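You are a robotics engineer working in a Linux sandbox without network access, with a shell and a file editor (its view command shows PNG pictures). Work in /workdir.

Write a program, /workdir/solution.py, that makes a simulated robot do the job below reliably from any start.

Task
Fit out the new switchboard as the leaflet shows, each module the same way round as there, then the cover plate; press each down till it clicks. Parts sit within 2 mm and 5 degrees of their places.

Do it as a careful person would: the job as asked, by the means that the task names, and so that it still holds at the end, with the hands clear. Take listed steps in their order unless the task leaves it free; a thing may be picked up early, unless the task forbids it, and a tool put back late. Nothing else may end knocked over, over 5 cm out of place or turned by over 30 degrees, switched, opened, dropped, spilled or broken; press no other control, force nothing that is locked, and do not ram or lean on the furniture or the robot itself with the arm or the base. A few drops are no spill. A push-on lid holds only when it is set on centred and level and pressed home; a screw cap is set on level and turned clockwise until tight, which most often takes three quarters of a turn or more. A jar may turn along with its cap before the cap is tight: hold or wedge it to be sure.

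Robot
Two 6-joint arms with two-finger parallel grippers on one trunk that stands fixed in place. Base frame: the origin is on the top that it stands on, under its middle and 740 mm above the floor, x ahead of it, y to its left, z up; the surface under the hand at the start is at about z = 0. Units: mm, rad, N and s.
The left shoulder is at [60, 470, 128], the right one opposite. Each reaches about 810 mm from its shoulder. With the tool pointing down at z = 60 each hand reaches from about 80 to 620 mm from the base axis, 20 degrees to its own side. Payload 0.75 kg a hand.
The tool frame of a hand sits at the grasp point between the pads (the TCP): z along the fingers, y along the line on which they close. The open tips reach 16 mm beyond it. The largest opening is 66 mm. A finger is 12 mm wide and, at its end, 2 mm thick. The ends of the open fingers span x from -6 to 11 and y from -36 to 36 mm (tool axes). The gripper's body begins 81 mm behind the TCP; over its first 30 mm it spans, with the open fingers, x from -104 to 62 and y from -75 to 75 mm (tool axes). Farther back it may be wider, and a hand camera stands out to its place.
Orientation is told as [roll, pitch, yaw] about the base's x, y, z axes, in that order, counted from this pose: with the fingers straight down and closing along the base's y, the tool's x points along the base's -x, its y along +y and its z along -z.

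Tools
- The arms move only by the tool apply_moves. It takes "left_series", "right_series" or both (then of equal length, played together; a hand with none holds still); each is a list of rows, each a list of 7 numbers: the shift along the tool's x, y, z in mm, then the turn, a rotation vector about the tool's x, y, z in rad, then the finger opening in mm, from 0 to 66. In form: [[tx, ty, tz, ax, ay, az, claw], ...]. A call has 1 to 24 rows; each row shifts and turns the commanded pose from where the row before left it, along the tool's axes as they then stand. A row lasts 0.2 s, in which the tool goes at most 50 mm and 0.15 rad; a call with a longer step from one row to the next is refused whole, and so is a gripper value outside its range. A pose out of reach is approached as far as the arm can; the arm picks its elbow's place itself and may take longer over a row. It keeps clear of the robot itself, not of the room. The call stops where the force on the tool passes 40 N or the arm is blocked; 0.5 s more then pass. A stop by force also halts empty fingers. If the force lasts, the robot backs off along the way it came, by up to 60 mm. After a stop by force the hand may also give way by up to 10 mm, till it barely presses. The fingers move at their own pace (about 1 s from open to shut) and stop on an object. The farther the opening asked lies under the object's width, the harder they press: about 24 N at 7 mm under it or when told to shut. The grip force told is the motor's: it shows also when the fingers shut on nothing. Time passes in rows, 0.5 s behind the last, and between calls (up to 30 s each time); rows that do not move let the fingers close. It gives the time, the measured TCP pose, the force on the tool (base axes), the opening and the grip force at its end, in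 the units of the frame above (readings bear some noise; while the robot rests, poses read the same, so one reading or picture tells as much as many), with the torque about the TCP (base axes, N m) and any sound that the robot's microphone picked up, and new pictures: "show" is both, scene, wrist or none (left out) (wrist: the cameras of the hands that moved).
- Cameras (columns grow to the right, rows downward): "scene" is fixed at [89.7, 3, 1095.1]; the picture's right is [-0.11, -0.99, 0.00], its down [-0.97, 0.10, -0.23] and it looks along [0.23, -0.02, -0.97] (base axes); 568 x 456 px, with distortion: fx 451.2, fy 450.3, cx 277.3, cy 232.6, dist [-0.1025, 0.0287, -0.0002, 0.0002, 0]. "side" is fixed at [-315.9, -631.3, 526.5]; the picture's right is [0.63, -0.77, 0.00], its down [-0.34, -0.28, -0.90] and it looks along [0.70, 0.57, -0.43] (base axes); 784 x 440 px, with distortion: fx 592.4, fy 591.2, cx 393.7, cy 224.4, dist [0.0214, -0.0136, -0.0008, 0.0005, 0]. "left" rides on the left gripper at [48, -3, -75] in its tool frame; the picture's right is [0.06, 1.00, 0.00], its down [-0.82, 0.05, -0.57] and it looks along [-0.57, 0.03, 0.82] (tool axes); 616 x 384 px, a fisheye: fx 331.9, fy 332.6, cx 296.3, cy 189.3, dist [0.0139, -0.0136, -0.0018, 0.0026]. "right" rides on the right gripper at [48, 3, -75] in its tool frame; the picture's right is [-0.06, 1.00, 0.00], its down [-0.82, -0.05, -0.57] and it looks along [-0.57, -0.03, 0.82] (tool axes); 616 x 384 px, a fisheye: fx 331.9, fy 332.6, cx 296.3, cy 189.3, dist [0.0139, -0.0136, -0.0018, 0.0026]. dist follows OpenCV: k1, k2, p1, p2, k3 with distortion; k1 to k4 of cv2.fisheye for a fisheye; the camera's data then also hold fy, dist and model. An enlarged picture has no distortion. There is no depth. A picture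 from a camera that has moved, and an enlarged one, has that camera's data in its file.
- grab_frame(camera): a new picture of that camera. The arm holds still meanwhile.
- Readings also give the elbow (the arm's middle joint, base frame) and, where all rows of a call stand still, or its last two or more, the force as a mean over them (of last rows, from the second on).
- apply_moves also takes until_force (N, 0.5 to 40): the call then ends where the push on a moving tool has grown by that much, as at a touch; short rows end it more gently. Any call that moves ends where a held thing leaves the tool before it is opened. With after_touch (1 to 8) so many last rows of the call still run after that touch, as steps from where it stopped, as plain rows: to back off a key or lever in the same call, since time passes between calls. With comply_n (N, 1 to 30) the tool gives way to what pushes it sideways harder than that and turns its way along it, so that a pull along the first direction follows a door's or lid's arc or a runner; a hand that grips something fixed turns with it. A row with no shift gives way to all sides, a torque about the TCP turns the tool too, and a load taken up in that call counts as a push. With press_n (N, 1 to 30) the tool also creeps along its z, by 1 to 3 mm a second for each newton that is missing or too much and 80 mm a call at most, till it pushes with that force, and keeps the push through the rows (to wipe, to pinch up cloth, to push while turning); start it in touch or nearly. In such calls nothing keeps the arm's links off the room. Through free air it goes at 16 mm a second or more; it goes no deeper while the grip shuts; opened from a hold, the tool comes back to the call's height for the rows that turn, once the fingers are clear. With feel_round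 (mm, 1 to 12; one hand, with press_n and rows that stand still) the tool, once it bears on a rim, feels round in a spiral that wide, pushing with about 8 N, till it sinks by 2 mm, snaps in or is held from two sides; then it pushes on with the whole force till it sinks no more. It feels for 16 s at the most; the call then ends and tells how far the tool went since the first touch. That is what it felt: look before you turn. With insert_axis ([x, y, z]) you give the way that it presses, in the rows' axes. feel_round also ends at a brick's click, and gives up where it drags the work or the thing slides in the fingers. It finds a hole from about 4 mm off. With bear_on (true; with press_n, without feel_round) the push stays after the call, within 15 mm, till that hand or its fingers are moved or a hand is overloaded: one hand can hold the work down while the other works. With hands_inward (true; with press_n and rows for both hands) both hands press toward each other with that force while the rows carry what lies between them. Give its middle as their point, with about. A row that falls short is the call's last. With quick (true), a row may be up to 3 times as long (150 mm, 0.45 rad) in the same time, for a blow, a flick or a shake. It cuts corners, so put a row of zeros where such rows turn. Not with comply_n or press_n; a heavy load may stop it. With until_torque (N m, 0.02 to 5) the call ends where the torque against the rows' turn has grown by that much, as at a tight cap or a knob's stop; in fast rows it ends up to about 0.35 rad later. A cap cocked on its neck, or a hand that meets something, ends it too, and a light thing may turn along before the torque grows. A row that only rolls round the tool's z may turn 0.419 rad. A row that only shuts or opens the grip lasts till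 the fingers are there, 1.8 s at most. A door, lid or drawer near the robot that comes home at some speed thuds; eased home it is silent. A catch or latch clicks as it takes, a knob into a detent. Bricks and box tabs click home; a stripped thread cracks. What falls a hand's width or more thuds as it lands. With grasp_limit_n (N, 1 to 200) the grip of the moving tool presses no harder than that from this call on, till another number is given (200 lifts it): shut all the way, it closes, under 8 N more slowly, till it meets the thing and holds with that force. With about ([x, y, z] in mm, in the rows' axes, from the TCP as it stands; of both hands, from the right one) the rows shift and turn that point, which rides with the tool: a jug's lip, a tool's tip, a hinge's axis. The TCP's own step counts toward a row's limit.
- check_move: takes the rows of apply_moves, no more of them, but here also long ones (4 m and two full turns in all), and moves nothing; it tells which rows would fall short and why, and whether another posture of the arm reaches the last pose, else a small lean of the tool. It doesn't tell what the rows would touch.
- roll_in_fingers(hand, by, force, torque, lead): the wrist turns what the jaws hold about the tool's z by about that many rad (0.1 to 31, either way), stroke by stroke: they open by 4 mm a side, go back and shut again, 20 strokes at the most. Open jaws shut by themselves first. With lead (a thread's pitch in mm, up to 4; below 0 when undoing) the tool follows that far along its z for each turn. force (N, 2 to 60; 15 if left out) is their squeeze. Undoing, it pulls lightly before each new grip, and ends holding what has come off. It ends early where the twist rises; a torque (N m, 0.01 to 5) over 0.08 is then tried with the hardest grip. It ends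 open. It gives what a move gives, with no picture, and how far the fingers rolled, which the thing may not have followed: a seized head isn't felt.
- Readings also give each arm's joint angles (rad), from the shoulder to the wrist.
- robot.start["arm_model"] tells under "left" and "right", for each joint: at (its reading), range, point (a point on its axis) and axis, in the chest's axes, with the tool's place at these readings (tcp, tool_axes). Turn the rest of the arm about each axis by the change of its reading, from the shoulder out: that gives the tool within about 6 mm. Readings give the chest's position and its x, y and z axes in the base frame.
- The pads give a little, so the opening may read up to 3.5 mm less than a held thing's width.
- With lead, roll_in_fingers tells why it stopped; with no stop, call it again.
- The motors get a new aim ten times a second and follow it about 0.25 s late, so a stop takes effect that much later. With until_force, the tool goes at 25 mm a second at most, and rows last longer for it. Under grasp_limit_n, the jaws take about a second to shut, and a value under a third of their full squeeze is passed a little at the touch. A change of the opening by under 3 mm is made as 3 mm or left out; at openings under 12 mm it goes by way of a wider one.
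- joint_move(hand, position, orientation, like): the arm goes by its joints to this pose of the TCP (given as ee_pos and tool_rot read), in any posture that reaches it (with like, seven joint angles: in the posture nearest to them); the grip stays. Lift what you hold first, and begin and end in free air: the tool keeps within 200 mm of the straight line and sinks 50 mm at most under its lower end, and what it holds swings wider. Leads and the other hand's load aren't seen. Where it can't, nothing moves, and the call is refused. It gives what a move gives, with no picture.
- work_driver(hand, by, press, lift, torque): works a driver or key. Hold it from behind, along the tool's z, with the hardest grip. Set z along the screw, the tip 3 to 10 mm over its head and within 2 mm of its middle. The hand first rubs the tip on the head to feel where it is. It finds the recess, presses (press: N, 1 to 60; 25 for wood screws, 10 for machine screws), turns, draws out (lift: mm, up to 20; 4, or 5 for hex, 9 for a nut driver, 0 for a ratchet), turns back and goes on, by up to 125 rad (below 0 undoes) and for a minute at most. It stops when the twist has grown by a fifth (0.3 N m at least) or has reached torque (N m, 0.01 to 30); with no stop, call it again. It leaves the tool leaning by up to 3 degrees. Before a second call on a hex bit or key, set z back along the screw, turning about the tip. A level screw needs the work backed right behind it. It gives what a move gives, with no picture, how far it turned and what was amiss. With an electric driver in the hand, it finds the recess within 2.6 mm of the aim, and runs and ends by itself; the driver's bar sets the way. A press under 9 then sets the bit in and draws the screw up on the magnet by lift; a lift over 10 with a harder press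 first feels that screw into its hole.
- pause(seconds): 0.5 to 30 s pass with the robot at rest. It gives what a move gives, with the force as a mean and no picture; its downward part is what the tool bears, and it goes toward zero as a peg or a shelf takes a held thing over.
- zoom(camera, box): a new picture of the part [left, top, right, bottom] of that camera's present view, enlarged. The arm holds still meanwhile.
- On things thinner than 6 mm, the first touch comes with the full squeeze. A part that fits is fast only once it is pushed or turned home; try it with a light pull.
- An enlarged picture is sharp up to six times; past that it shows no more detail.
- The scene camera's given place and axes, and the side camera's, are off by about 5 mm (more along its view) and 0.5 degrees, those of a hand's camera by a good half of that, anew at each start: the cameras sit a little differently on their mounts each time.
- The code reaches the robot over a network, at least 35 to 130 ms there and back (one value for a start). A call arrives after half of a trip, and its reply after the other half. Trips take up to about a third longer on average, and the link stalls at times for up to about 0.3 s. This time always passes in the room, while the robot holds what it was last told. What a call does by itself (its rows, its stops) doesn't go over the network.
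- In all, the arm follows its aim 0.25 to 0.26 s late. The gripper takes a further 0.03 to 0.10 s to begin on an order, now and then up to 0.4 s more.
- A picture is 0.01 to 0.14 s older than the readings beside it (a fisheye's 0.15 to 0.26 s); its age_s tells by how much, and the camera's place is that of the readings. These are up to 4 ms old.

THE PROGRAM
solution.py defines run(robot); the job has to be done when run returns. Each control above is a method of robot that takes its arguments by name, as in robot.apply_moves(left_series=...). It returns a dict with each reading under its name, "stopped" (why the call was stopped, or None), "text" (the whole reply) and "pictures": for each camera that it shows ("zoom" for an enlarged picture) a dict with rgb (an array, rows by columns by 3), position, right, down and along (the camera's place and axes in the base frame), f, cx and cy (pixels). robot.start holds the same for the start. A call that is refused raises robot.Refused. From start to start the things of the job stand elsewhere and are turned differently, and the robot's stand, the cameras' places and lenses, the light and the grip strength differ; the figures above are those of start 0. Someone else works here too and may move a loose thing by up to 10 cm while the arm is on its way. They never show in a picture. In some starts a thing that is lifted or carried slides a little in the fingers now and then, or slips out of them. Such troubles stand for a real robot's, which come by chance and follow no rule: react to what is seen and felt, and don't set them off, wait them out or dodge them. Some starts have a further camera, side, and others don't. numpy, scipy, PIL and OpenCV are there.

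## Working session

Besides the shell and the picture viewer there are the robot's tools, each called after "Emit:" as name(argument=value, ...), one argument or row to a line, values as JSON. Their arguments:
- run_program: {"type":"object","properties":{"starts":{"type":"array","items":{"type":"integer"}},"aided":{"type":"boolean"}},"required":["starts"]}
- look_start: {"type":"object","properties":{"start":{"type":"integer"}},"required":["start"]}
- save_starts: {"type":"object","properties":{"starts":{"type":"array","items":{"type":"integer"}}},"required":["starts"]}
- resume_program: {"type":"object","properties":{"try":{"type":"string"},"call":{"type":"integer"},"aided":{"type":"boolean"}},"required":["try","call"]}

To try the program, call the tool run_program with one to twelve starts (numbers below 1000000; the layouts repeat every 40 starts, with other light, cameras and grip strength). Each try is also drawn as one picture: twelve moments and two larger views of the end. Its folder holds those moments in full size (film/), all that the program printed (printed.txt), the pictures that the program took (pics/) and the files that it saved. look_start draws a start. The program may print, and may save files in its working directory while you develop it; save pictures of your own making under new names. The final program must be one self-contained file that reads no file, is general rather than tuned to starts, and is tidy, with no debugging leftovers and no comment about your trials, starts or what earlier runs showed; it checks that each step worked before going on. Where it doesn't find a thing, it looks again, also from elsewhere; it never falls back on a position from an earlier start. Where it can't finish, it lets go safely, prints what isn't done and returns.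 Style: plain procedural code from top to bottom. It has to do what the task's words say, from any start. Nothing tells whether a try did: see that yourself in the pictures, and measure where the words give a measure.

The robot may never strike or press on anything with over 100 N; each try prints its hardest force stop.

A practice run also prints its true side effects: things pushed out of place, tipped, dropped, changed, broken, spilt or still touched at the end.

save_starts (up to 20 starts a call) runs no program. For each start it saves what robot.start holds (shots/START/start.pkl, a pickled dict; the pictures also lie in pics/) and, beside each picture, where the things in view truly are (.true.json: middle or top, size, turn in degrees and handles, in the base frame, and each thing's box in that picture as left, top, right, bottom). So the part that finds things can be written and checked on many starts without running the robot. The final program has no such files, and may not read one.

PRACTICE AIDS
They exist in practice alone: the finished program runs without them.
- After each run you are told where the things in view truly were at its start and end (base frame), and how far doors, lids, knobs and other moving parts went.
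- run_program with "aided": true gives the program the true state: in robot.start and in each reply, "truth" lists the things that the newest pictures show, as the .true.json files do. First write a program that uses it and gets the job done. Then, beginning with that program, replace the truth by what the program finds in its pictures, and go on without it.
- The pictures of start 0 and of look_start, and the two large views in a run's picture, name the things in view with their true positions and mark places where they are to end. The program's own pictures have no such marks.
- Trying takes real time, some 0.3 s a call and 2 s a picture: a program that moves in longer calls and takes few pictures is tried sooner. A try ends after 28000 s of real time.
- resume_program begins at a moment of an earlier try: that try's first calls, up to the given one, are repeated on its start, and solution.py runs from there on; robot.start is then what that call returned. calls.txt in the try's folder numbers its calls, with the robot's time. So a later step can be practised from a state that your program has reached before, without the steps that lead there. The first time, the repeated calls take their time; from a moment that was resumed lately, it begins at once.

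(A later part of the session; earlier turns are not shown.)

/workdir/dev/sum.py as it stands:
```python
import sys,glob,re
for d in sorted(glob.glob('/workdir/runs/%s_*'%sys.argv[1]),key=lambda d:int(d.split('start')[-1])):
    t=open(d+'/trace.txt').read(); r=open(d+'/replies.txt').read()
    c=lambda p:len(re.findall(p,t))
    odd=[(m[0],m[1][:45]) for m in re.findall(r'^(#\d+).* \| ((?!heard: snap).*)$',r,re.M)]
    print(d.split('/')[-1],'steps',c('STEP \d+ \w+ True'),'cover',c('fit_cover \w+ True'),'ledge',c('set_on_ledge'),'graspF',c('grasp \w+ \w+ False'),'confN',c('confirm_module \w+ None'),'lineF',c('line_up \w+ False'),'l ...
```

Emit:
run_program(
  starts=[1,2,3,5,7,12,13,17,20,21,37,39],
)

```text
start 1: the program ran to its end; ended at 752 s after 793 calls; force stops 0; side effects: none; picture: runs/017_start1/film.png
truly, at the start (base frame, mm): switchboard box middle [296.0, -33.0, 24.0], turned -168.0 degrees; white switch module middle [421.0, 380.0, 20.0], turned -93.0 degrees; white switch module middle [327.0, 224.0, 20.0], turned -93.0 degrees; white switch module middle [416.0, 274.0, 20.0], turned -93.0 degrees; white switch module middle [335.0, 385.0, 20.0], turned -93.0 degrees; fan regulator module middle [324.0, 164.0, 24.0], turned -93.0 degrees; pilot lamp module middle [418.0, 327.0, 19.0], turned -93.0 degrees; red switch module middle [330.0, 279.0, 20.0], turned -93.0 degrees; socket module middle [410.0, 160.0, 18.0], turned -93.0 degrees; charger module middle [413.0, 219.0, 18.0], turned -93.0 degrees; blank module middle [332.0, 332.0, 18.0], turned -93.0 degrees; cover plate middle [427.0, -418.0, 21.0], turned 160.0 degrees; cover tray middle [338.0, -374.0, 9.0], turned -66.0 degrees; module tray middle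 [372.0, 268.0, 6.0], turned -93.0 degrees; folded yellow baby t-shirt middle [270.0, -755.0, 30.0], turned -89.0 degrees; folded yellow baby t-shirt middle [278.0, -752.0, 10.0], turned -91.0 degrees
truly, at the end (base frame, mm): switchboard box middle [294.0, -31.0, 24.0], turned -168.0 degrees; white switch module middle [334.0, -50.0, 45.0], turned -168.0 degrees; white switch module middle [357.0, -45.0, 45.0], turned -168.0 degrees; white switch module middle [288.0, -60.0, 45.0], turned -168.0 degrees; white switch module middle [311.0, -55.0, 45.0], turned -168.0 degrees; fan regulator module middle [254.0, -68.0, 49.0], turned -168.0 degrees; pilot lamp module middle [343.0, 19.0, 44.0], turned -168.0 degrees; red switch module middle [320.0, 14.0, 45.0], turned -168.0 degrees; socket module middle [286.0, 7.0, 43.0], turned -168.0 degrees; charger module middle [251.0, -1.0, 43.0], turned -168.0 degrees; blank module middle [228.0, -6.0, 43.0], turned -168.0 degrees; cover plate middle [292.0, -25.0, 52.0], turned -168.0 degrees; cover tray middle [338.0, -374.0, 9.0], turned -67.0 degrees; module tray middle [372.0, 268.0, 6.0], turned -93.0 degrees; folded yellow baby t-shirt middle [270.0, -755.0, 30.0], turned -89.0 degrees; folded yellow baby t-shirt middle [278.0, -752.0, 10.0], turned -91.0 degrees
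cover True

start 2: the program ran to its end; ended at 533 s after 500 calls; force stops 0; side effects: none; picture: runs/017_start2/film.png
truly, at the start (base frame, mm): switchboard box middle [237.0, -29.0, 24.0], turned 43.0 degrees; white switch module middle [432.0, 405.0, 20.0], turned -95.0 degrees; white switch module middle [332.0, 252.0, 20.0], turned -95.0 degrees; white switch module middle [423.0, 300.0, 20.0], turned -95.0 degrees; white switch module middle [346.0, 413.0, 20.0], turned -95.0 degrees; fan regulator module middle [327.0, 192.0, 24.0], turned -95.0 degrees; pilot lamp module middle [427.0, 352.0, 19.0], turned -95.0 degrees; red switch module middle [337.0, 307.0, 20.0], turned -95.0 degrees; socket module middle [413.0, 185.0, 18.0], turned -95.0 degrees; charger module middle [418.0, 245.0, 18.0], turned -95.0 degrees; blank module middle [342.0, 360.0, 18.0], turned -95.0 degrees; cover plate middle [329.0, -404.0, 19.0], turned 30.0 degrees; cover tray middle [336.0, -351.0, 9.0], turned -74.0 degrees; module tray middle [379.0, 294.0, 6.0], turned -95.0 degrees; folded yellow baby t-shirt middle [270.0, -755.0, 30.0], turned -89.0 degrees; folded yellow baby t-shirt middle [278.0, -752.0, 10.0], turned -91.0 degrees
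truly, at the end (base frame, mm): switchboard box middle [237.0, -29.0, 24.0], turned 43.0 degrees; white switch module middle [227.0, -1.0, 45.0], turned 42.0 degrees; white switch module middle [176.0, -49.0, 45.0], turned 43.0 degrees; white switch module middle [193.0, -33.0, 45.0], turned 43.0 degrees; white switch module middle [210.0, -17.0, 45.0], turned 43.0 degrees; fan regulator module middle [253.0, 23.0, 49.0], turned 43.0 degrees; pilot lamp module middle [221.0, -97.0, 44.0], turned 43.0 degrees; red switch module middle [238.0, -81.0, 45.0], turned 43.0 degrees; socket module middle [264.0, -57.0, 43.0], turned 43.0 degrees; charger module middle [290.0, -33.0, 43.0], turned 43.0 degrees; blank module middle [307.0, -17.0, 43.0], turned 43.0 degrees; cover plate middle [241.0, -33.0, 51.0], turned 43.0 degrees; cover tray middle [336.0, -351.0, 9.0], turned -74.0 degrees; module tray middle [379.0, 294.0, 6.0], turned -95.0 degrees; folded yellow baby t-shirt middle [270.0, -755.0, 30.0], turned -89.0 degrees; folded yellow baby t-shirt middle [278.0, -752.0, 10.0], turned -91.0 degrees
cover True

start 3: the program ran to its end; ended at 550 s after 542 calls; force stops 0; side effects: none; picture: runs/017_start3/film.png
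truly, at the start (base frame, mm): switchboard box middle [335.0, -8.0, 24.0], turned -179.0 degrees; white switch module middle [433.0, 385.0, 20.0], turned -94.0 degrees; white switch module middle [336.0, 231.0, 20.0], turned -94.0 degrees; white switch module middle [426.0, 279.0, 20.0], turned -94.0 degrees; white switch module middle [348.0, 391.0, 20.0], turned -94.0 degrees; fan regulator module middle [331.0, 171.0, 24.0], turned -94.0 degrees; pilot lamp module middle [429.0, 332.0, 19.0], turned -94.0 degrees; red switch module middle [340.0, 285.0, 20.0], turned -94.0 degrees; socket module middle [417.0, 164.0, 18.0], turned -94.0 degrees; charger module middle [422.0, 224.0, 18.0], turned -94.0 degrees; blank module middle [344.0, 338.0, 18.0], turned -94.0 degrees; cover plate middle [205.0, -211.0, 16.0], turned -175.0 degrees; module tray middle [382.0, 273.0, 6.0], turned -94.0 degrees; switchboard leaflet middle [625.0, 7.0, 133.0], turned -90.0 degrees; cover tray middle [301.0, -331.0, 9.0], turned -88.0 degrees
truly, at the end (base frame, mm): switchboard box middle [334.0, -7.0, 24.0], turned -179.0 degrees; white switch module middle [346.0, -34.0, 45.0], turned -179.0 degrees; white switch module middle [370.0, -33.0, 45.0], turned -179.0 degrees; white switch module middle [393.0, -33.0, 45.0], turned -179.0 degrees; white switch module middle [323.0, -34.0, 45.0], turned -179.0 degrees; fan regulator module middle [288.0, -35.0, 49.0], turned -179.0 degrees; pilot lamp module middle [392.0, 33.0, 44.0], turned -179.0 degrees; red switch module middle [369.0, 33.0, 45.0], turned -179.0 degrees; socket module middle [333.0, 32.0, 43.0], turned -179.0 degrees; charger module middle [298.0, 31.0, 43.0], turned -179.0 degrees; blank module middle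 [275.0, 31.0, 43.0], turned -179.0 degrees; cover plate middle [334.0, -1.0, 51.0], turned 1.0 degrees; cover tray middle [301.0, -331.0, 9.0], turned -88.0 degrees; module tray middle [382.0, 273.0, 6.0], turned -94.0 degrees; folded yellow baby t-shirt middle [270.0, -755.0, 30.0], turned -89.0 degrees; folded yellow baby t-shirt middle [278.0, -752.0, 10.0], turned -91.0 degrees
cover True

start 5: the program ran to its end; ended at 295 s after 259 calls; force stops 0; side effects: none; picture: runs/017_start5/film.png
truly, at the start (base frame, mm): switchboard box middle [349.0, -54.0, 24.0], turned 4.0 degrees; white switch module middle [430.0, 386.0, 20.0], turned -95.0 degrees; white switch module middle [331.0, 232.0, 20.0], turned -95.0 degrees; white switch module middle [421.0, 280.0, 20.0], turned -95.0 degrees; white switch module middle [344.0, 393.0, 20.0], turned -95.0 degrees; fan regulator module middle [326.0, 173.0, 24.0], turned -95.0 degrees; pilot lamp module middle [426.0, 333.0, 19.0], turned -95.0 degrees; red switch module middle [335.0, 287.0, 20.0], turned -95.0 degrees; socket module middle [412.0, 166.0, 18.0], turned -95.0 degrees; charger module middle [417.0, 225.0, 18.0], turned -95.0 degrees; blank module middle [340.0, 340.0, 18.0], turned -95.0 degrees; cover plate middle [291.0, -362.0, 19.0], turned 35.0 degrees; module tray middle [378.0, 275.0, 6.0], turned -95.0 degrees; switchboard leaflet middle [621.0, -20.0, 133.0], turned -88.0 degrees; cover tray middle [375.0, -370.0, 9.0], turned -102.0 degrees
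truly, at the end (base frame, mm): switchboard box middle [349.0, -53.0, 24.0], turned 4.0 degrees; white switch module middle [358.0, -26.0, 59.0], turned 4.0 degrees; white switch module middle [312.0, -29.0, 45.0], turned 5.0 degrees; white switch module middle [288.0, -31.0, 45.0], turned 4.0 degrees; white switch module middle [335.0, -27.0, 45.0], turned 4.0 degrees; fan regulator module middle [326.0, 173.0, 24.0], turned -95.0 degrees; pilot lamp module middle [426.0, 333.0, 19.0], turned -95.0 degrees; red switch module middle [335.0, 287.0, 20.0], turned -95.0 degrees; socket module middle [412.0, 165.0, 18.0], turned -95.0 degrees; charger module middle [417.0, 225.0, 18.0], turned -95.0 degrees; blank module middle [340.0, 340.0, 18.0], turned -95.0 degrees; cover plate middle [291.0, -362.0, 19.0], turned 35.0 degrees; cover tray middle [375.0, -370.0, 9.0], turned -102.0 degrees; module tray middle [378.0, 275.0, 6.0], turned -95.0 degrees; folded yellow baby t-shirt middle [270.0, -755.0, 30.0], turned -89.0 degrees; folded yellow baby t-shirt middle [278.0, -752.0, 10.0], turned -91.0 degrees
not done: step 3

start 7: the program ran to its end; ended at 540 s after 539 calls; force stops 0; side effects: none; picture: runs/017_start7/film.png
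truly, at the start (base frame, mm): switchboard box middle [318.0, -34.0, 24.0], turned -20.0 degrees; white switch module middle [407.0, 380.0, 20.0], turned -85.0 degrees; white switch module middle [336.0, 212.0, 20.0], turned -85.0 degrees; white switch module middle [416.0, 274.0, 20.0], turned -85.0 degrees; white switch module middle [321.0, 372.0, 20.0], turned -85.0 degrees; fan regulator module middle [341.0, 152.0, 24.0], turned -85.0 degrees; pilot lamp module middle [412.0, 327.0, 19.0], turned -85.0 degrees; red switch module middle [331.0, 267.0, 20.0], turned -85.0 degrees; socket module middle [427.0, 160.0, 18.0], turned -85.0 degrees; charger module middle [421.0, 219.0, 18.0], turned -85.0 degrees; blank module middle [326.0, 319.0, 18.0], turned -85.0 degrees; cover plate middle [259.0, -376.0, 18.0], turned -65.0 degrees; cover tray middle [340.0, -335.0, 9.0], turned -81.0 degrees; module tray middle [374.0, 261.0, 6.0], turned -85.0 degrees; folded yellow baby t-shirt middle [270.0, -755.0, 30.0], turned -89.0 degrees; folded yellow baby t-shirt middle [278.0, -752.0, 10.0], turned -91.0 degrees
truly, at the end (base frame, mm): switchboard box middle [319.0, -33.0, 24.0], turned -21.0 degrees; white switch module middle [295.0, 5.0, 45.0], turned -21.0 degrees; white switch module middle [339.0, -12.0, 45.0], turned -21.0 degrees; white switch module middle [273.0, 13.0, 45.0], turned -21.0 degrees; white switch module middle [317.0, -4.0, 45.0], turned -20.0 degrees; fan regulator module middle [372.0, -25.0, 49.0], turned -21.0 degrees; pilot lamp module middle [250.0, -49.0, 44.0], turned -20.0 degrees; red switch module middle [272.0, -57.0, 45.0], turned -21.0 degrees; socket module middle [305.0, -70.0, 43.0], turned -21.0 degrees; charger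 module middle [338.0, -82.0, 43.0], turned -21.0 degrees; blank module middle [360.0, -90.0, 43.0], turned -21.0 degrees; cover plate middle [316.0, -39.0, 52.0], turned 159.0 degrees; cover tray middle [340.0, -335.0, 9.0], turned -81.0 degrees; module tray middle [374.0, 261.0, 6.0], turned -85.0 degrees; folded yellow baby t-shirt middle [270.0, -755.0, 30.0], turned -89.0 degrees; folded yellow baby t-shirt middle [278.0, -752.0, 10.0], turned -91.0 degrees
cover True

start 12: the program ran to its end; ended at 751 s after 694 calls; force stops 0; side effects: none; picture: runs/017_start12/film.png
truly, at the start (base frame, mm): switchboard box middle [195.0, 25.0, 24.0], turned 103.0 degrees; white switch module middle [313.0, 435.0, 20.0], turned -90.0 degrees; white switch module middle [227.0, 274.0, 20.0], turned -90.0 degrees; white switch module middle [313.0, 329.0, 20.0], turned -90.0 degrees; white switch module middle [227.0, 435.0, 20.0], turned -90.0 degrees; fan regulator module middle [227.0, 214.0, 24.0], turned -90.0 degrees; pilot lamp module middle [313.0, 382.0, 19.0], turned -90.0 degrees; red switch module middle [227.0, 329.0, 20.0], turned -90.0 degrees; socket module middle [313.0, 214.0, 18.0], turned -90.0 degrees; charger module middle [313.0, 274.0, 18.0], turned -90.0 degrees; blank module middle [227.0, 382.0, 18.0], turned -90.0 degrees; cover plate middle [260.0, -344.0, 21.0], turned -28.0 degrees; module tray middle [270.0, 320.0, 6.0], turned -90.0 degrees; cover tray middle [264.0, -278.0, 9.0], turned -78.0 degrees; folded yellow baby t-shirt middle [170.0, -705.0, 30.0], turned -89.0 degrees; folded yellow baby t-shirt middle [178.0, -702.0, 10.0], turned -91.0 degrees
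truly, at the end (base frame, mm): switchboard box middle [195.0, 24.0, 24.0], turned 103.0 degrees; white switch module middle [166.0, 30.0, 45.0], turned 103.0 degrees; white switch module middle [172.0, 7.0, 45.0], turned 103.0 degrees; white switch module middle [182.0, -39.0, 45.0], turned 103.0 degrees; white switch module middle [177.0, -16.0, 45.0], turned 103.0 degrees; fan regulator module middle [159.0, 64.0, 49.0], turned 103.0 degrees; pilot lamp module middle [246.0, -24.0, 44.0], turned 103.0 degrees; red switch module middle [241.0, -1.0, 45.0], turned 103.0 degrees; socket module middle [233.0, 33.0, 43.0], turned 103.0 degrees; charger module middle [225.0, 67.0, 43.0], turned 103.0 degrees; blank module middle [220.0, 90.0, 43.0], turned 102.0 degrees; cover plate middle [201.0, 26.0, 51.0], turned -77.0 degrees; module tray middle [270.0, 320.0, 6.0], turned -90.0 degrees; cover tray middle [264.0, -278.0, 9.0], turned -78.0 degrees; folded yellow baby t-shirt middle [170.0, -705.0, 30.0], turned -89.0 degrees; folded yellow baby t-shirt middle [178.0, -702.0, 10.0], turned -91.0 degrees
cover True

start 13: the program ran to its end; ended at 508 s after 470 calls; force stops 0; side effects: none; picture: runs/017_start13/film.png
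truly, at the start (base frame, mm): switchboard box middle [251.0, -32.0, 24.0], turned -69.0 degrees; white switch module middle [410.0, 410.0, 20.0], turned -86.0 degrees; white switch module middle [337.0, 243.0, 20.0], turned -86.0 degrees; white switch module middle [418.0, 304.0, 20.0], turned -86.0 degrees; white switch module middle [325.0, 404.0, 20.0], turned -86.0 degrees; fan regulator module middle [341.0, 183.0, 24.0], turned -86.0 degrees; pilot lamp module middle [414.0, 357.0, 19.0], turned -86.0 degrees; red switch module middle [333.0, 298.0, 20.0], turned -86.0 degrees; socket module middle [427.0, 190.0, 18.0], turned -86.0 degrees; charger module middle [422.0, 250.0, 18.0], turned -86.0 degrees; blank module middle [329.0, 351.0, 18.0], turned -86.0 degrees; cover plate middle [441.0, -391.0, 21.0], turned 105.0 degrees; cover tray middle [354.0, -344.0, 9.0], turned -72.0 degrees; folded yellow baby t-shirt middle [270.0, -755.0, 30.0], turned -89.0 degrees; folded yellow baby t-shirt middle [278.0, -752.0, 10.0], turned -91.0 degrees; module tray middle [376.0, 292.0, 6.0], turned -86.0 degrees
truly, at the end (base frame, mm): switchboard box middle [251.0, -32.0, 24.0], turned -69.0 degrees; white switch module middle [263.0, 10.0, 45.0], turned -69.0 degrees; white switch module middle [255.0, 32.0, 45.0], turned -69.0 degrees; white switch module middle [281.0, -34.0, 45.0], turned -69.0 degrees; white switch module middle [272.0, -12.0, 45.0], turned -69.0 degrees; fan regulator module middle [293.0, -66.0, 49.0], turned -69.0 degrees; pilot lamp module middle [193.0, 8.0, 44.0], turned -69.0 degrees; red switch module middle [202.0, -14.0, 45.0], turned -69.0 degrees; socket module middle [215.0, -47.0, 43.0], turned -69.0 degrees; charger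 module middle [228.0, -79.0, 43.0], turned -69.0 degrees; blank module middle [236.0, -101.0, 43.0], turned -69.0 degrees; cover plate middle [441.0, -391.0, 21.0], turned 105.0 degrees; cover tray middle [354.0, -344.0, 9.0], turned -72.0 degrees; module tray middle [376.0, 292.0, 6.0], turned -86.0 degrees; folded yellow baby t-shirt middle [270.0, -755.0, 30.0], turned -89.0 degrees; folded yellow baby t-shirt middle [278.0, -752.0, 10.0], turned -91.0 degrees
cover False

start 17: the program ran to its end; ended at 521 s after 507 calls; force stops 0; side effects: none; picture: runs/017_start17/film.png
truly, at the start (base frame, mm): switchboard box middle [235.0, -22.0, 24.0], turned -149.0 degrees; white switch module middle [430.0, 389.0, 20.0], turned -88.0 degrees; white switch module middle [349.0, 225.0, 20.0], turned -88.0 degrees; white switch module middle [433.0, 283.0, 20.0], turned -88.0 degrees; white switch module middle [344.0, 386.0, 20.0], turned -88.0 degrees; fan regulator module middle [351.0, 165.0, 24.0], turned -88.0 degrees; pilot lamp module middle [432.0, 336.0, 19.0], turned -88.0 degrees; red switch module middle [347.0, 280.0, 20.0], turned -88.0 degrees; socket module middle [437.0, 168.0, 18.0], turned -88.0 degrees; charger module middle [435.0, 228.0, 18.0], turned -88.0 degrees; blank module middle [346.0, 333.0, 18.0], turned -88.0 degrees; cover plate middle [232.0, -294.0, 18.0], turned -40.0 degrees; module tray middle [391.0, 273.0, 6.0], turned -88.0 degrees; switchboard leaflet middle [621.0, -106.0, 133.0], turned -92.0 degrees; cover tray middle [307.0, -339.0, 9.0], turned -109.0 degrees
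truly, at the end (base frame, mm): switchboard box middle [235.0, -21.0, 24.0], turned -149.0 degrees; white switch module middle [299.0, -14.0, 45.0], turned -149.0 degrees; white switch module middle [259.0, -38.0, 45.0], turned -149.0 degrees; white switch module middle [279.0, -26.0, 45.0], turned -149.0 degrees; white switch module middle [238.0, -50.0, 45.0], turned -148.0 degrees; fan regulator module middle [208.0, -69.0, 49.0], turned -149.0 degrees; pilot lamp module middle [265.0, 42.0, 44.0], turned -149.0 degrees; red switch module middle [245.0, 30.0, 45.0], turned -149.0 degrees; socket module middle [214.0, 12.0, 43.0], turned -149.0 degrees; charger module middle [184.0, -6.0, 43.0], turned -149.0 degrees; blank module middle [164.0, -18.0, 43.0], turned -149.0 degrees; cover plate middle [231.0, -16.0, 51.0], turned 31.0 degrees; cover tray middle [307.0, -339.0, 9.0], turned -109.0 degrees; module tray middle [391.0, 273.0, 6.0], turned -88.0 degrees; folded yellow baby t-shirt middle [270.0, -755.0, 30.0], turned -89.0 degrees; folded yellow baby t-shirt middle [278.0, -752.0, 10.0], turned -91.0 degrees
cover True

start 20: the program ran to its end; ended at 559 s after 555 calls; force stops 0; side effects: none; picture: runs/017_start20/film.png
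truly, at the start (base frame, mm): switchboard box middle [373.0, -19.0, 24.0], turned 172.0 degrees; white switch module middle [417.0, 400.0, 20.0], turned -89.0 degrees; white switch module middle [334.0, 237.0, 20.0], turned -89.0 degrees; white switch module middle [419.0, 294.0, 20.0], turned -89.0 degrees; white switch module middle [331.0, 398.0, 20.0], turned -89.0 degrees; fan regulator module middle [335.0, 177.0, 24.0], turned -89.0 degrees; pilot lamp module middle [418.0, 347.0, 19.0], turned -89.0 degrees; red switch module middle [333.0, 292.0, 20.0], turned -89.0 degrees; socket module middle [421.0, 179.0, 18.0], turned -89.0 degrees; charger module middle [420.0, 239.0, 18.0], turned -89.0 degrees; blank module middle [332.0, 345.0, 18.0], turned -89.0 degrees; cover plate middle [310.0, -312.0, 22.0], turned -128.0 degrees; module tray middle [376.0, 284.0, 6.0], turned -89.0 degrees; switchboard leaflet middle [627.0, 33.0, 133.0], turned -92.0 degrees; cover tray middle [337.0, -308.0, 9.0], turned -106.0 degrees
truly, at the end (base frame, mm): switchboard box middle [372.0, -18.0, 24.0], turned 173.0 degrees; white switch module middle [380.0, -46.0, 45.0], turned 172.0 degrees; white switch module middle [427.0, -52.0, 45.0], turned 173.0 degrees; white switch module middle [404.0, -49.0, 45.0], turned 173.0 degrees; white switch module middle [357.0, -43.0, 45.0], turned 172.0 degrees; fan regulator module middle [322.0, -39.0, 49.0], turned 173.0 degrees; pilot lamp module middle [435.0, 13.0, 44.0], turned 173.0 degrees; red switch module middle [412.0, 16.0, 45.0], turned 173.0 degrees; socket module middle [377.0, 21.0, 43.0], turned 173.0 degrees; charger module middle [342.0, 25.0, 43.0], turned 173.0 degrees; blank module middle [319.0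, 28.0, 43.0], turned 173.0 degrees; cover plate middle [373.0, -12.0, 52.0], turned 173.0 degrees; cover tray middle [337.0, -308.0, 9.0], turned -106.0 degrees; module tray middle [376.0, 284.0, 6.0], turned -89.0 degrees; folded yellow baby t-shirt middle [270.0, -755.0, 30.0], turned -89.0 degrees; folded yellow baby t-shirt middle [278.0, -752.0, 10.0], turned -91.0 degrees
cover True

start 21: the program ran to its end; ended at 51 s after 38 calls; force stops 0; side effects: none; picture: runs/017_start21/film.png
truly, at the start (base frame, mm): switchboard box middle [368.0, -45.0, 24.0], turned 91.0 degrees; white switch module middle [450.0, 377.0, 20.0], turned -91.0 degrees; white switch module middle [362.0, 217.0, 20.0], turned -91.0 degrees; white switch module middle [449.0, 271.0, 20.0], turned -91.0 degrees; white switch module middle [364.0, 378.0, 20.0], turned -91.0 degrees; fan regulator module middle [362.0, 157.0, 24.0], turned -91.0 degrees; pilot lamp module middle [449.0, 324.0, 19.0], turned -91.0 degrees; red switch module middle [363.0, 272.0, 20.0], turned -91.0 degrees; socket module middle [447.0, 156.0, 18.0], turned -91.0 degrees; charger module middle [448.0, 216.0, 18.0], turned -91.0 degrees; blank module middle [363.0, 325.0, 18.0], turned -91.0 degrees; cover plate middle [285.0, -330.0, 21.0], turned 3.0 degrees; module tray middle [405.0, 263.0, 6.0], turned -91.0 degrees; switchboard leaflet middle [632.0, -73.0, 133.0], turned -90.0 degrees; cover tray middle [336.0, -334.0, 9.0], turned -112.0 degrees
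truly, at the end (base frame, mm): switchboard box middle [368.0, -45.0, 24.0], turned 91.0 degrees; white switch module middle [450.0, 377.0, 20.0], turned -91.0 degrees; white switch module middle [362.0, 217.0, 20.0], turned -91.0 degrees; white switch module middle [449.0, 271.0, 20.0], turned -91.0 degrees; white switch module middle [364.0, 378.0, 20.0], turned -91.0 degrees; fan regulator module middle [362.0, 157.0, 24.0], turned -91.0 degrees; pilot lamp module middle [449.0, 324.0, 19.0], turned -91.0 degrees; red switch module middle [363.0, 272.0, 20.0], turned -91.0 degrees; socket module middle [447.0, 156.0, 18.0], turned -91.0 degrees; charger module middle [448.0, 216.0, 18.0], turned -91.0 degrees; blank module middle [363.0, 325.0, 18.0], turned -91.0 degrees; cover plate middle [285.0, -330.0, 21.0], turned 3.0 degrees; cover tray middle [336.0, -334.0, 9.0], turned -112.0 degrees; switchboard leaflet middle [632.0, -73.0, 133.0], turned -90.0 degrees; module tray middle [405.0, 263.0, 6.0], turned -91.0 degrees; folded yellow baby t-shirt middle [270.0, -755.0, 30.0], turned -89.0 degrees
not done: the box was not found

start 37: the program ran to its end; ended at 544 s after 504 calls; force stops 0; side effects: none; picture: runs/017_start37/film.png
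truly, at the start (base frame, mm): switchboard box middle [204.0, 52.0, 24.0], turned -178.0 degrees; white switch module middle [334.0, 438.0, 20.0], turned -99.0 degrees; white switch module middle [225.0, 292.0, 20.0], turned -99.0 degrees; white switch module middle [318.0, 334.0, 20.0], turned -99.0 degrees; white switch module middle [249.0, 451.0, 20.0], turned -99.0 degrees; fan regulator module middle [216.0, 233.0, 24.0], turned -99.0 degrees; pilot lamp module middle [326.0, 386.0, 19.0], turned -99.0 degrees; red switch module middle [233.0, 347.0, 20.0], turned -99.0 degrees; socket module middle [301.0, 220.0, 18.0], turned -99.0 degrees; charger module middle [310.0, 279.0, 18.0], turned -99.0 degrees; blank module middle [241.0, 399.0, 18.0], turned -99.0 degrees; cover plate middle [262.0, -295.0, 22.0], turned 56.0 degrees; module tray middle [274.0, 331.0, 6.0], turned -99.0 degrees; folded yellow baby t-shirt middle [170.0, -705.0, 30.0], turned -89.0 degrees; folded yellow baby t-shirt middle [178.0, -702.0, 10.0], turned -91.0 degrees; cover tray middle [262.0, -207.0, 9.0], turned -87.0 degrees
truly, at the end (base frame, mm): switchboard box middle [205.0, 52.0, 24.0], turned -178.0 degrees; white switch module middle [194.0, 25.0, 45.0], turned -178.0 degrees; white switch module middle [217.0, 25.0, 45.0], turned -178.0 degrees; white switch module middle [264.0, 27.0, 45.0], turned -178.0 degrees; white switch module middle [241.0, 26.0, 45.0], turned -178.0 degrees; fan regulator module middle [158.0, 23.0, 49.0], turned -178.0 degrees; pilot lamp module middle [262.0, 93.0, 44.0], turned -178.0 degrees; red switch module middle [238.0, 92.0, 45.0], turned -178.0 degrees; socket module middle [203.0, 91.0, 43.0], turned -178.0 degrees; charger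 module middle [168.0, 90.0, 43.0], turned -178.0 degrees; blank module middle [145.0, 89.0, 43.0], turned -178.0 degrees; cover plate middle [204.0, 58.0, 51.0], turned 2.0 degrees; module tray middle [274.0, 331.0, 6.0], turned -99.0 degrees; cover tray middle [262.0, -207.0, 9.0], turned -87.0 degrees; folded yellow baby t-shirt middle [170.0, -705.0, 30.0], turned -89.0 degrees; folded yellow baby t-shirt middle [178.0, -702.0, 10.0], turned -91.0 degrees
cover True

start 39: the program ran to its end; ended at 140 s after 137 calls; force stops 0; side effects: none; picture: runs/017_start39/film.png
truly, at the start (base frame, mm): switchboard box middle [187.0, 13.0, 24.0], turned 3.0 degrees; white switch module middle [302.0, 434.0, 20.0], turned -91.0 degrees; white switch module middle [214.0, 274.0, 20.0], turned -91.0 degrees; white switch module middle [301.0, 328.0, 20.0], turned -91.0 degrees; white switch module middle [216.0, 435.0, 20.0], turned -91.0 degrees; fan regulator module middle [213.0, 214.0, 24.0], turned -91.0 degrees; pilot lamp module middle [301.0, 381.0, 19.0], turned -91.0 degrees; red switch module middle [215.0, 329.0, 20.0], turned -91.0 degrees; socket module middle [299.0, 213.0, 18.0], turned -91.0 degrees; charger module middle [300.0, 273.0, 18.0], turned -91.0 degrees; blank module middle [215.0, 382.0, 18.0], turned -91.0 degrees; cover plate middle [77.0, -224.0, 17.0], turned -54.0 degrees; module tray middle [257.0, 320.0, 6.0], turned -91.0 degrees; cover tray middle [178.0, -234.0, 9.0], turned -98.0 degrees; folded yellow baby t-shirt middle [120.0, -705.0, 30.0], turned -89.0 degrees; folded yellow baby t-shirt middle [128.0, -702.0, 10.0], turned -91.0 degrees
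truly, at the end (base frame, mm): switchboard box middle [187.0, 13.0, 24.0], turned 3.0 degrees; white switch module middle [302.0, 434.0, 20.0], turned -91.0 degrees; white switch module middle [214.0, 274.0, 20.0], turned -91.0 degrees; white switch module middle [127.0, 37.0, 45.0], turned 3.0 degrees; white switch module middle [216.0, 435.0, 20.0], turned -91.0 degrees; fan regulator module middle [213.0, 214.0, 24.0], turned -91.0 degrees; pilot lamp module middle [301.0, 381.0, 19.0], turned -91.0 degrees; red switch module middle [215.0, 329.0, 20.0], turned -91.0 degrees; socket module middle [299.0, 213.0, 18.0], turned -91.0 degrees; charger module middle [300.0, 273.0, 18.0], turned -91.0 degrees; blank module middle [215.0, 382.0, 18.0], turned -91.0 degrees; cover plate middle [77.0, -224.0, 17.0], turned -54.0 degrees; module tray middle [257.0, 320.0, 6.0], turned -91.0 degrees; cover tray middle [178.0, -234.0, 9.0], turned -98.0 degrees; folded yellow baby t-shirt middle [120.0, -705.0, 30.0], turned -89.0 degrees; folded yellow baby t-shirt middle [128.0, -702.0, 10.0], turned -91.0 degrees
not done: step 1
```

```bash
cd /workdir; python3 -W ignore dev/sum.py 017
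```

```text
017_start1 steps 10 cover 1 ledge 1 graspF 1 confN 0 lineF 0 line 34 top 0 obsF 0 putback 3 []
017_start2 steps 10 cover 1 ledge 0 graspF 0 confN 0 lineF 0 line 14 top 0 obsF 0 putback 0 []
017_start3 steps 10 cover 1 ledge 0 graspF 0 confN 0 lineF 0 line 17 top 0 obsF 0 putback 0 []
017_start5 steps 3 cover 0 ledge 0 graspF 1 confN 3 lineF 0 line 8 top 0 obsF 0 putback 0 []
017_start7 steps 10 cover 1 ledge 1 graspF 0 confN 1 lineF 0 line 13 top 0 obsF 0 putback 0 []
017_start12 steps 10 cover 1 ledge 0 graspF 1 confN 0 lineF 0 line 31 top 0 obsF 0 putback 2 []
017_start13 steps 10 cover 0 ledge 0 graspF 0 confN 1 lineF 0 line 11 top 0 obsF 0 putback 0 []
017_start17 steps 10 cover 1 ledge 0 graspF 2 confN 0 lineF 0 line 14 top 0 obsF 0 putback 0 [('#317', 'stopped in row 4 (left hand): the held thing ')]
017_start20 steps 10 cover 1 ledge 1 graspF 0 confN 0 lineF 0 line 14 top 0 obsF 0 putback 0 []
017_start21 steps 0 cover 0 ledge 0 graspF 0 confN 0 lineF 0 line 0 top 0 obsF 0 putback 0 []
017_start37 steps 10 cover 1 ledge 0 graspF 1 confN 0 lineF 0 line 15 top 0 obsF 0 putback 0 [('#338', 'stopped in row 4 (left hand): the held thing ')]
017_start39 steps 1 cover 0 ledge 0 graspF 8 confN 0 lineF 0 line 1 top 0 obsF 0 putback 0 []
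```

```bash
cd /workdir
for s in 17 37; do grep -B1 "left the tool" runs/017_start$s/replies.txt | sed 's/q=\[[^]]*\]//;s/rot=\[[^]]*\]//' | cut -c1-140; done
echo == 21; cut -c1-130 runs/017_start21/trace.txt | tail -12; echo == 13; awk '/STEP 9/{f=1} f' runs/017_start13/trace.txt | cut -c1-100 | head -6; echo == 5; awk '/STEP 2/{f=1} f' runs/017_start5/trace.txt | grep -v "  fi" | cut -c1-130
```

```text
#316 t=332.6 w=0.0+2.8 apply_moves left rows=1 claw=0 p=[438.8, 174.7, 39.3]  F=[-4.2, 3.3, 2.2] gap=43.1 grip=21.0 
#317 t=334.7 w=0.0+3.2 apply_moves left rows=4 claw=0 p=[439.1, 174.9, 116.9]  F=[-4.8, 3.1, -2.7] gap=0.0 grip=15.5  | stopped in row 4 (le
#337 t=366.9 w=0.0+2.3 apply_moves left rows=1 claw=0 p=[303.0, 226.7, 41.4]  F=[-0.7, 1.6, 3.9] gap=42.9 grip=21.6 
#338 t=369.1 w=0.0+3.3 apply_moves left rows=4 claw=0 p=[300.2, 227.8, 126.9]  F=[1.4, -1.8, 1.1] gap=0.0 grip=17.3  | stopped in row 4 (lef
== 21
#20    find in 20 box0 0.96/m0.96/c0.16/720 [377.3 -47.3  44.5  -1.8  -0.6  91.6] | 0.71/m0.71/c0.00/514 [376.7 -23.8  44.7  -1.9 
#20 calibrate_joints False [0. 0. 0. 0. 0. 0.] [377.5 -50.5  50.1  -1.9   0.   90.8]
#23    find in 23 box0 0.94/m0.94/c1.00/651 [377.3 -50.8  50.5  -1.9   0.1  90.7] | 0.73/m0.73/c0.50/396 [378.2 -74.6  50.   -2.  
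#23 seek_box left True F=2.2
#26    find in 26 box0 0.98/m0.98/c1.00/787 [376.8 -48.1  45.8  -1.6  -0.2  91.6] | 0.72/m0.72/c0.00/554 [377.6 -71.6  45.5  -1.7 
#29    find in 29 box0 0.97/m0.97/c0.15/717 [377.3 -47.4  44.7  -1.8  -0.6  91.6] | 0.72/m0.72/c0.00/514 [376.7 -23.9  44.9  -1.8 
#29 calibrate_joints False [0. 0. 0. 0. 0. 0.] [377.3 -50.8  50.5  -1.9   0.1  90.7]
#32    find in 32 box0 0.94/m0.94/c1.00/626 [376.9 -51.1  50.8  -1.8   0.   90.7] | 0.75/m0.75/c1.00/495 [374.4 -51.   50.9  -3.1 
#32 seek_box left True F=2.7
#35    find in 35 box0 0.98/m0.98/c1.00/794 [376.9 -48.2  45.9  -1.7  -0.2  91.5] | 0.98/m0.98/c1.00/794 [376.9 -48.2  45.9  -1.7 
#38    find in 38 box0 0.96/m0.96/c0.00/708 [377.  -47.1  44.4  -1.9  -0.7  91.5] | 0.72/m0.72/c0.00/511 [376.4 -23.6  44.6  -1.9 
#38 calibrate_joints False [0. 0. 0. 0. 0. 0.] [376.9 -51.1  50.8  -1.8   0.   90.7]
== 13
#436 fit_module STEP 9 left True
#441    find in 441 cover 0.45/m0.45/c0.61/229 [ 432.3 -393.1   20.1    5.5    0.1  105.5] | 0.33/m0
#444    find in 444 cover 0.50/m0.50/c0.89/166 [ 437.5 -391.7   15.8    5.     0.3  105.4] | 0.68/m0
#447    find in 447 cover 0.42/m0.38/c0.00/99 [ 355.9 -377.4    6.5   -1.3   -2.2  108.3] | 0.42/m0.
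#450    find in 450 cover 0.43/m0.43/c0.45/201 [ 434.2 -393.9   18.9    4.9   -0.9  106.9] | 0.36/m0
#453    find in 453 cover 0.40/m0.36/c0.00/94 [ 326.1 -345.1   17.3   -0.3    0.5  109.1] | 0.34/m0.
== 5
#167 fit_module STEP 2 left True
#177 confirm_module left None F=-1.8
#182 confirm_module left [425.6 389.   20.   -0.1   1.3 -95.3] F=-0.9
#193 grasp left white True gap 42.9 lean 15 held [  0.2   0.    4.8   0.1  14.8 180. ]
#197 observe True held [  1.9   0.2  10.2   0.2   6.5 179.9] at [11.5 31.5 48.8  0.2 -9.2  0. ]
#200 observe True held [  3.5   0.2   9.9   0.1  -3.9 179.8] at [ 13.1  32.8  32.7  -0.5 -10.3   0.2]
#203 observe True held [  5.6   1.   15.4  -0.1   5.9 179.8] at [ 5.6 38.  23.5  0.1 10.  -0.1]
#206 observe True held [  7.4   1.7  17.5   0.2  -6.  179.9] at [ 14.5  32.5  25.8   0.6 -11.6  -0.3]
#209 observe True held [  8.5   1.8  19.6   0.1  -5.3 179.9] at [ 4.3 43.  38.3 -0.4 -0.1  0.2]
#212 observe True held [   5.6    1.9   22.6    0.3    9.5 -180. ] at [ 1.6 43.8 24.3  0.7 15.4  0.1]
#215 observe True held [   0.3    1.8   22.4    0.5   19.4 -180. ] at [13.2 32.4 35.   0.3 10.   0.2]
#218 observe True held [  -0.1    1.9   24.1    0.4   32.6 -179.9] at [ 6.3 33.1 20.6 -0.2 13.5 -0.4]
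#221 observe True held [  -0.1    1.9   23.8    0.6   32.3 -180. ] at [12.  33.  20.2 -0.2 -0.4  0.3]
#221 line_up left True F=-0.2
#226 observe True held [   0.1    1.9   23.2    0.6   32.3 -179.6] at [10.4 34.3 19.5  0.4 -0.1 -0.6]
#229 observe True held [  -0.1    1.9   24.     0.6   32.2 -179.7] at [11.9 31.3 27.7 -0.5 -0.2  0.1]
#232 observe True held [ -4.3   2.   20.9   0.4  44.3 179.9] at [11.7 32.3 26.  -0.5 12.3  0.1]
#235 observe True held [  -0.     1.8   23.     0.5   32.5 -179.9] at [ 12.5  33.4  18.4   0.4 -11.5  -0.2]
#238 observe True held [ -0.2   1.6  17.4   0.5  32.7 180. ] at [11.8 34.5 29.6 -0.  -0.1  0.5]
#241 observe True held [   1.7    1.5   16.9    0.5   20.8 -179.9] at [ 13.4  32.4  25.2  -0.4 -11.9   0.2]
#244 observe True held [  1.7   1.1  15.7   0.4  21.  180. ] at [12.6 33.6 23.2  0.1  0.  -0.3]
#244 line_up left True F=-1.9
#250 press left False F=0.9
#252 insert_module left True F=0.0
#255 seat_height left None F=-4.7
#255 seat_module left False F=-4.7
#255 fit_module STEP 3 left False
```

```bash
cd /workdir && wc -l src/*.py dev/*.py && cat build.sh
```

```text
   96 src/a_geom.py
  178 src/b_shapes.py
  223 src/c_vision.py
  159 src/d_motion.py
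  119 src/e_finding.py
  128 src/f_handling.py
  287 src/g_job.py
   21 dev/cam.py
   44 dev/e1.py
   30 dev/e2.py
   15 dev/e3.py
   21 dev/e4.py
   10 dev/ed.py
   33 dev/fit0.py
   21 dev/hooks.py
   24 dev/kin.py
   37 dev/lib0.py
   11 dev/mont.py
   26 dev/run.py
    6 dev/sum.py
   44 dev/trace.py
   23 dev/viz.py
 1556 total
#!/bin/sh
# build.sh [extra files]: solution.py = src/*.py + extras
cd /workdir; cat src/*.py "$@" > solution.py; python3 -m py_compile solution.py
```

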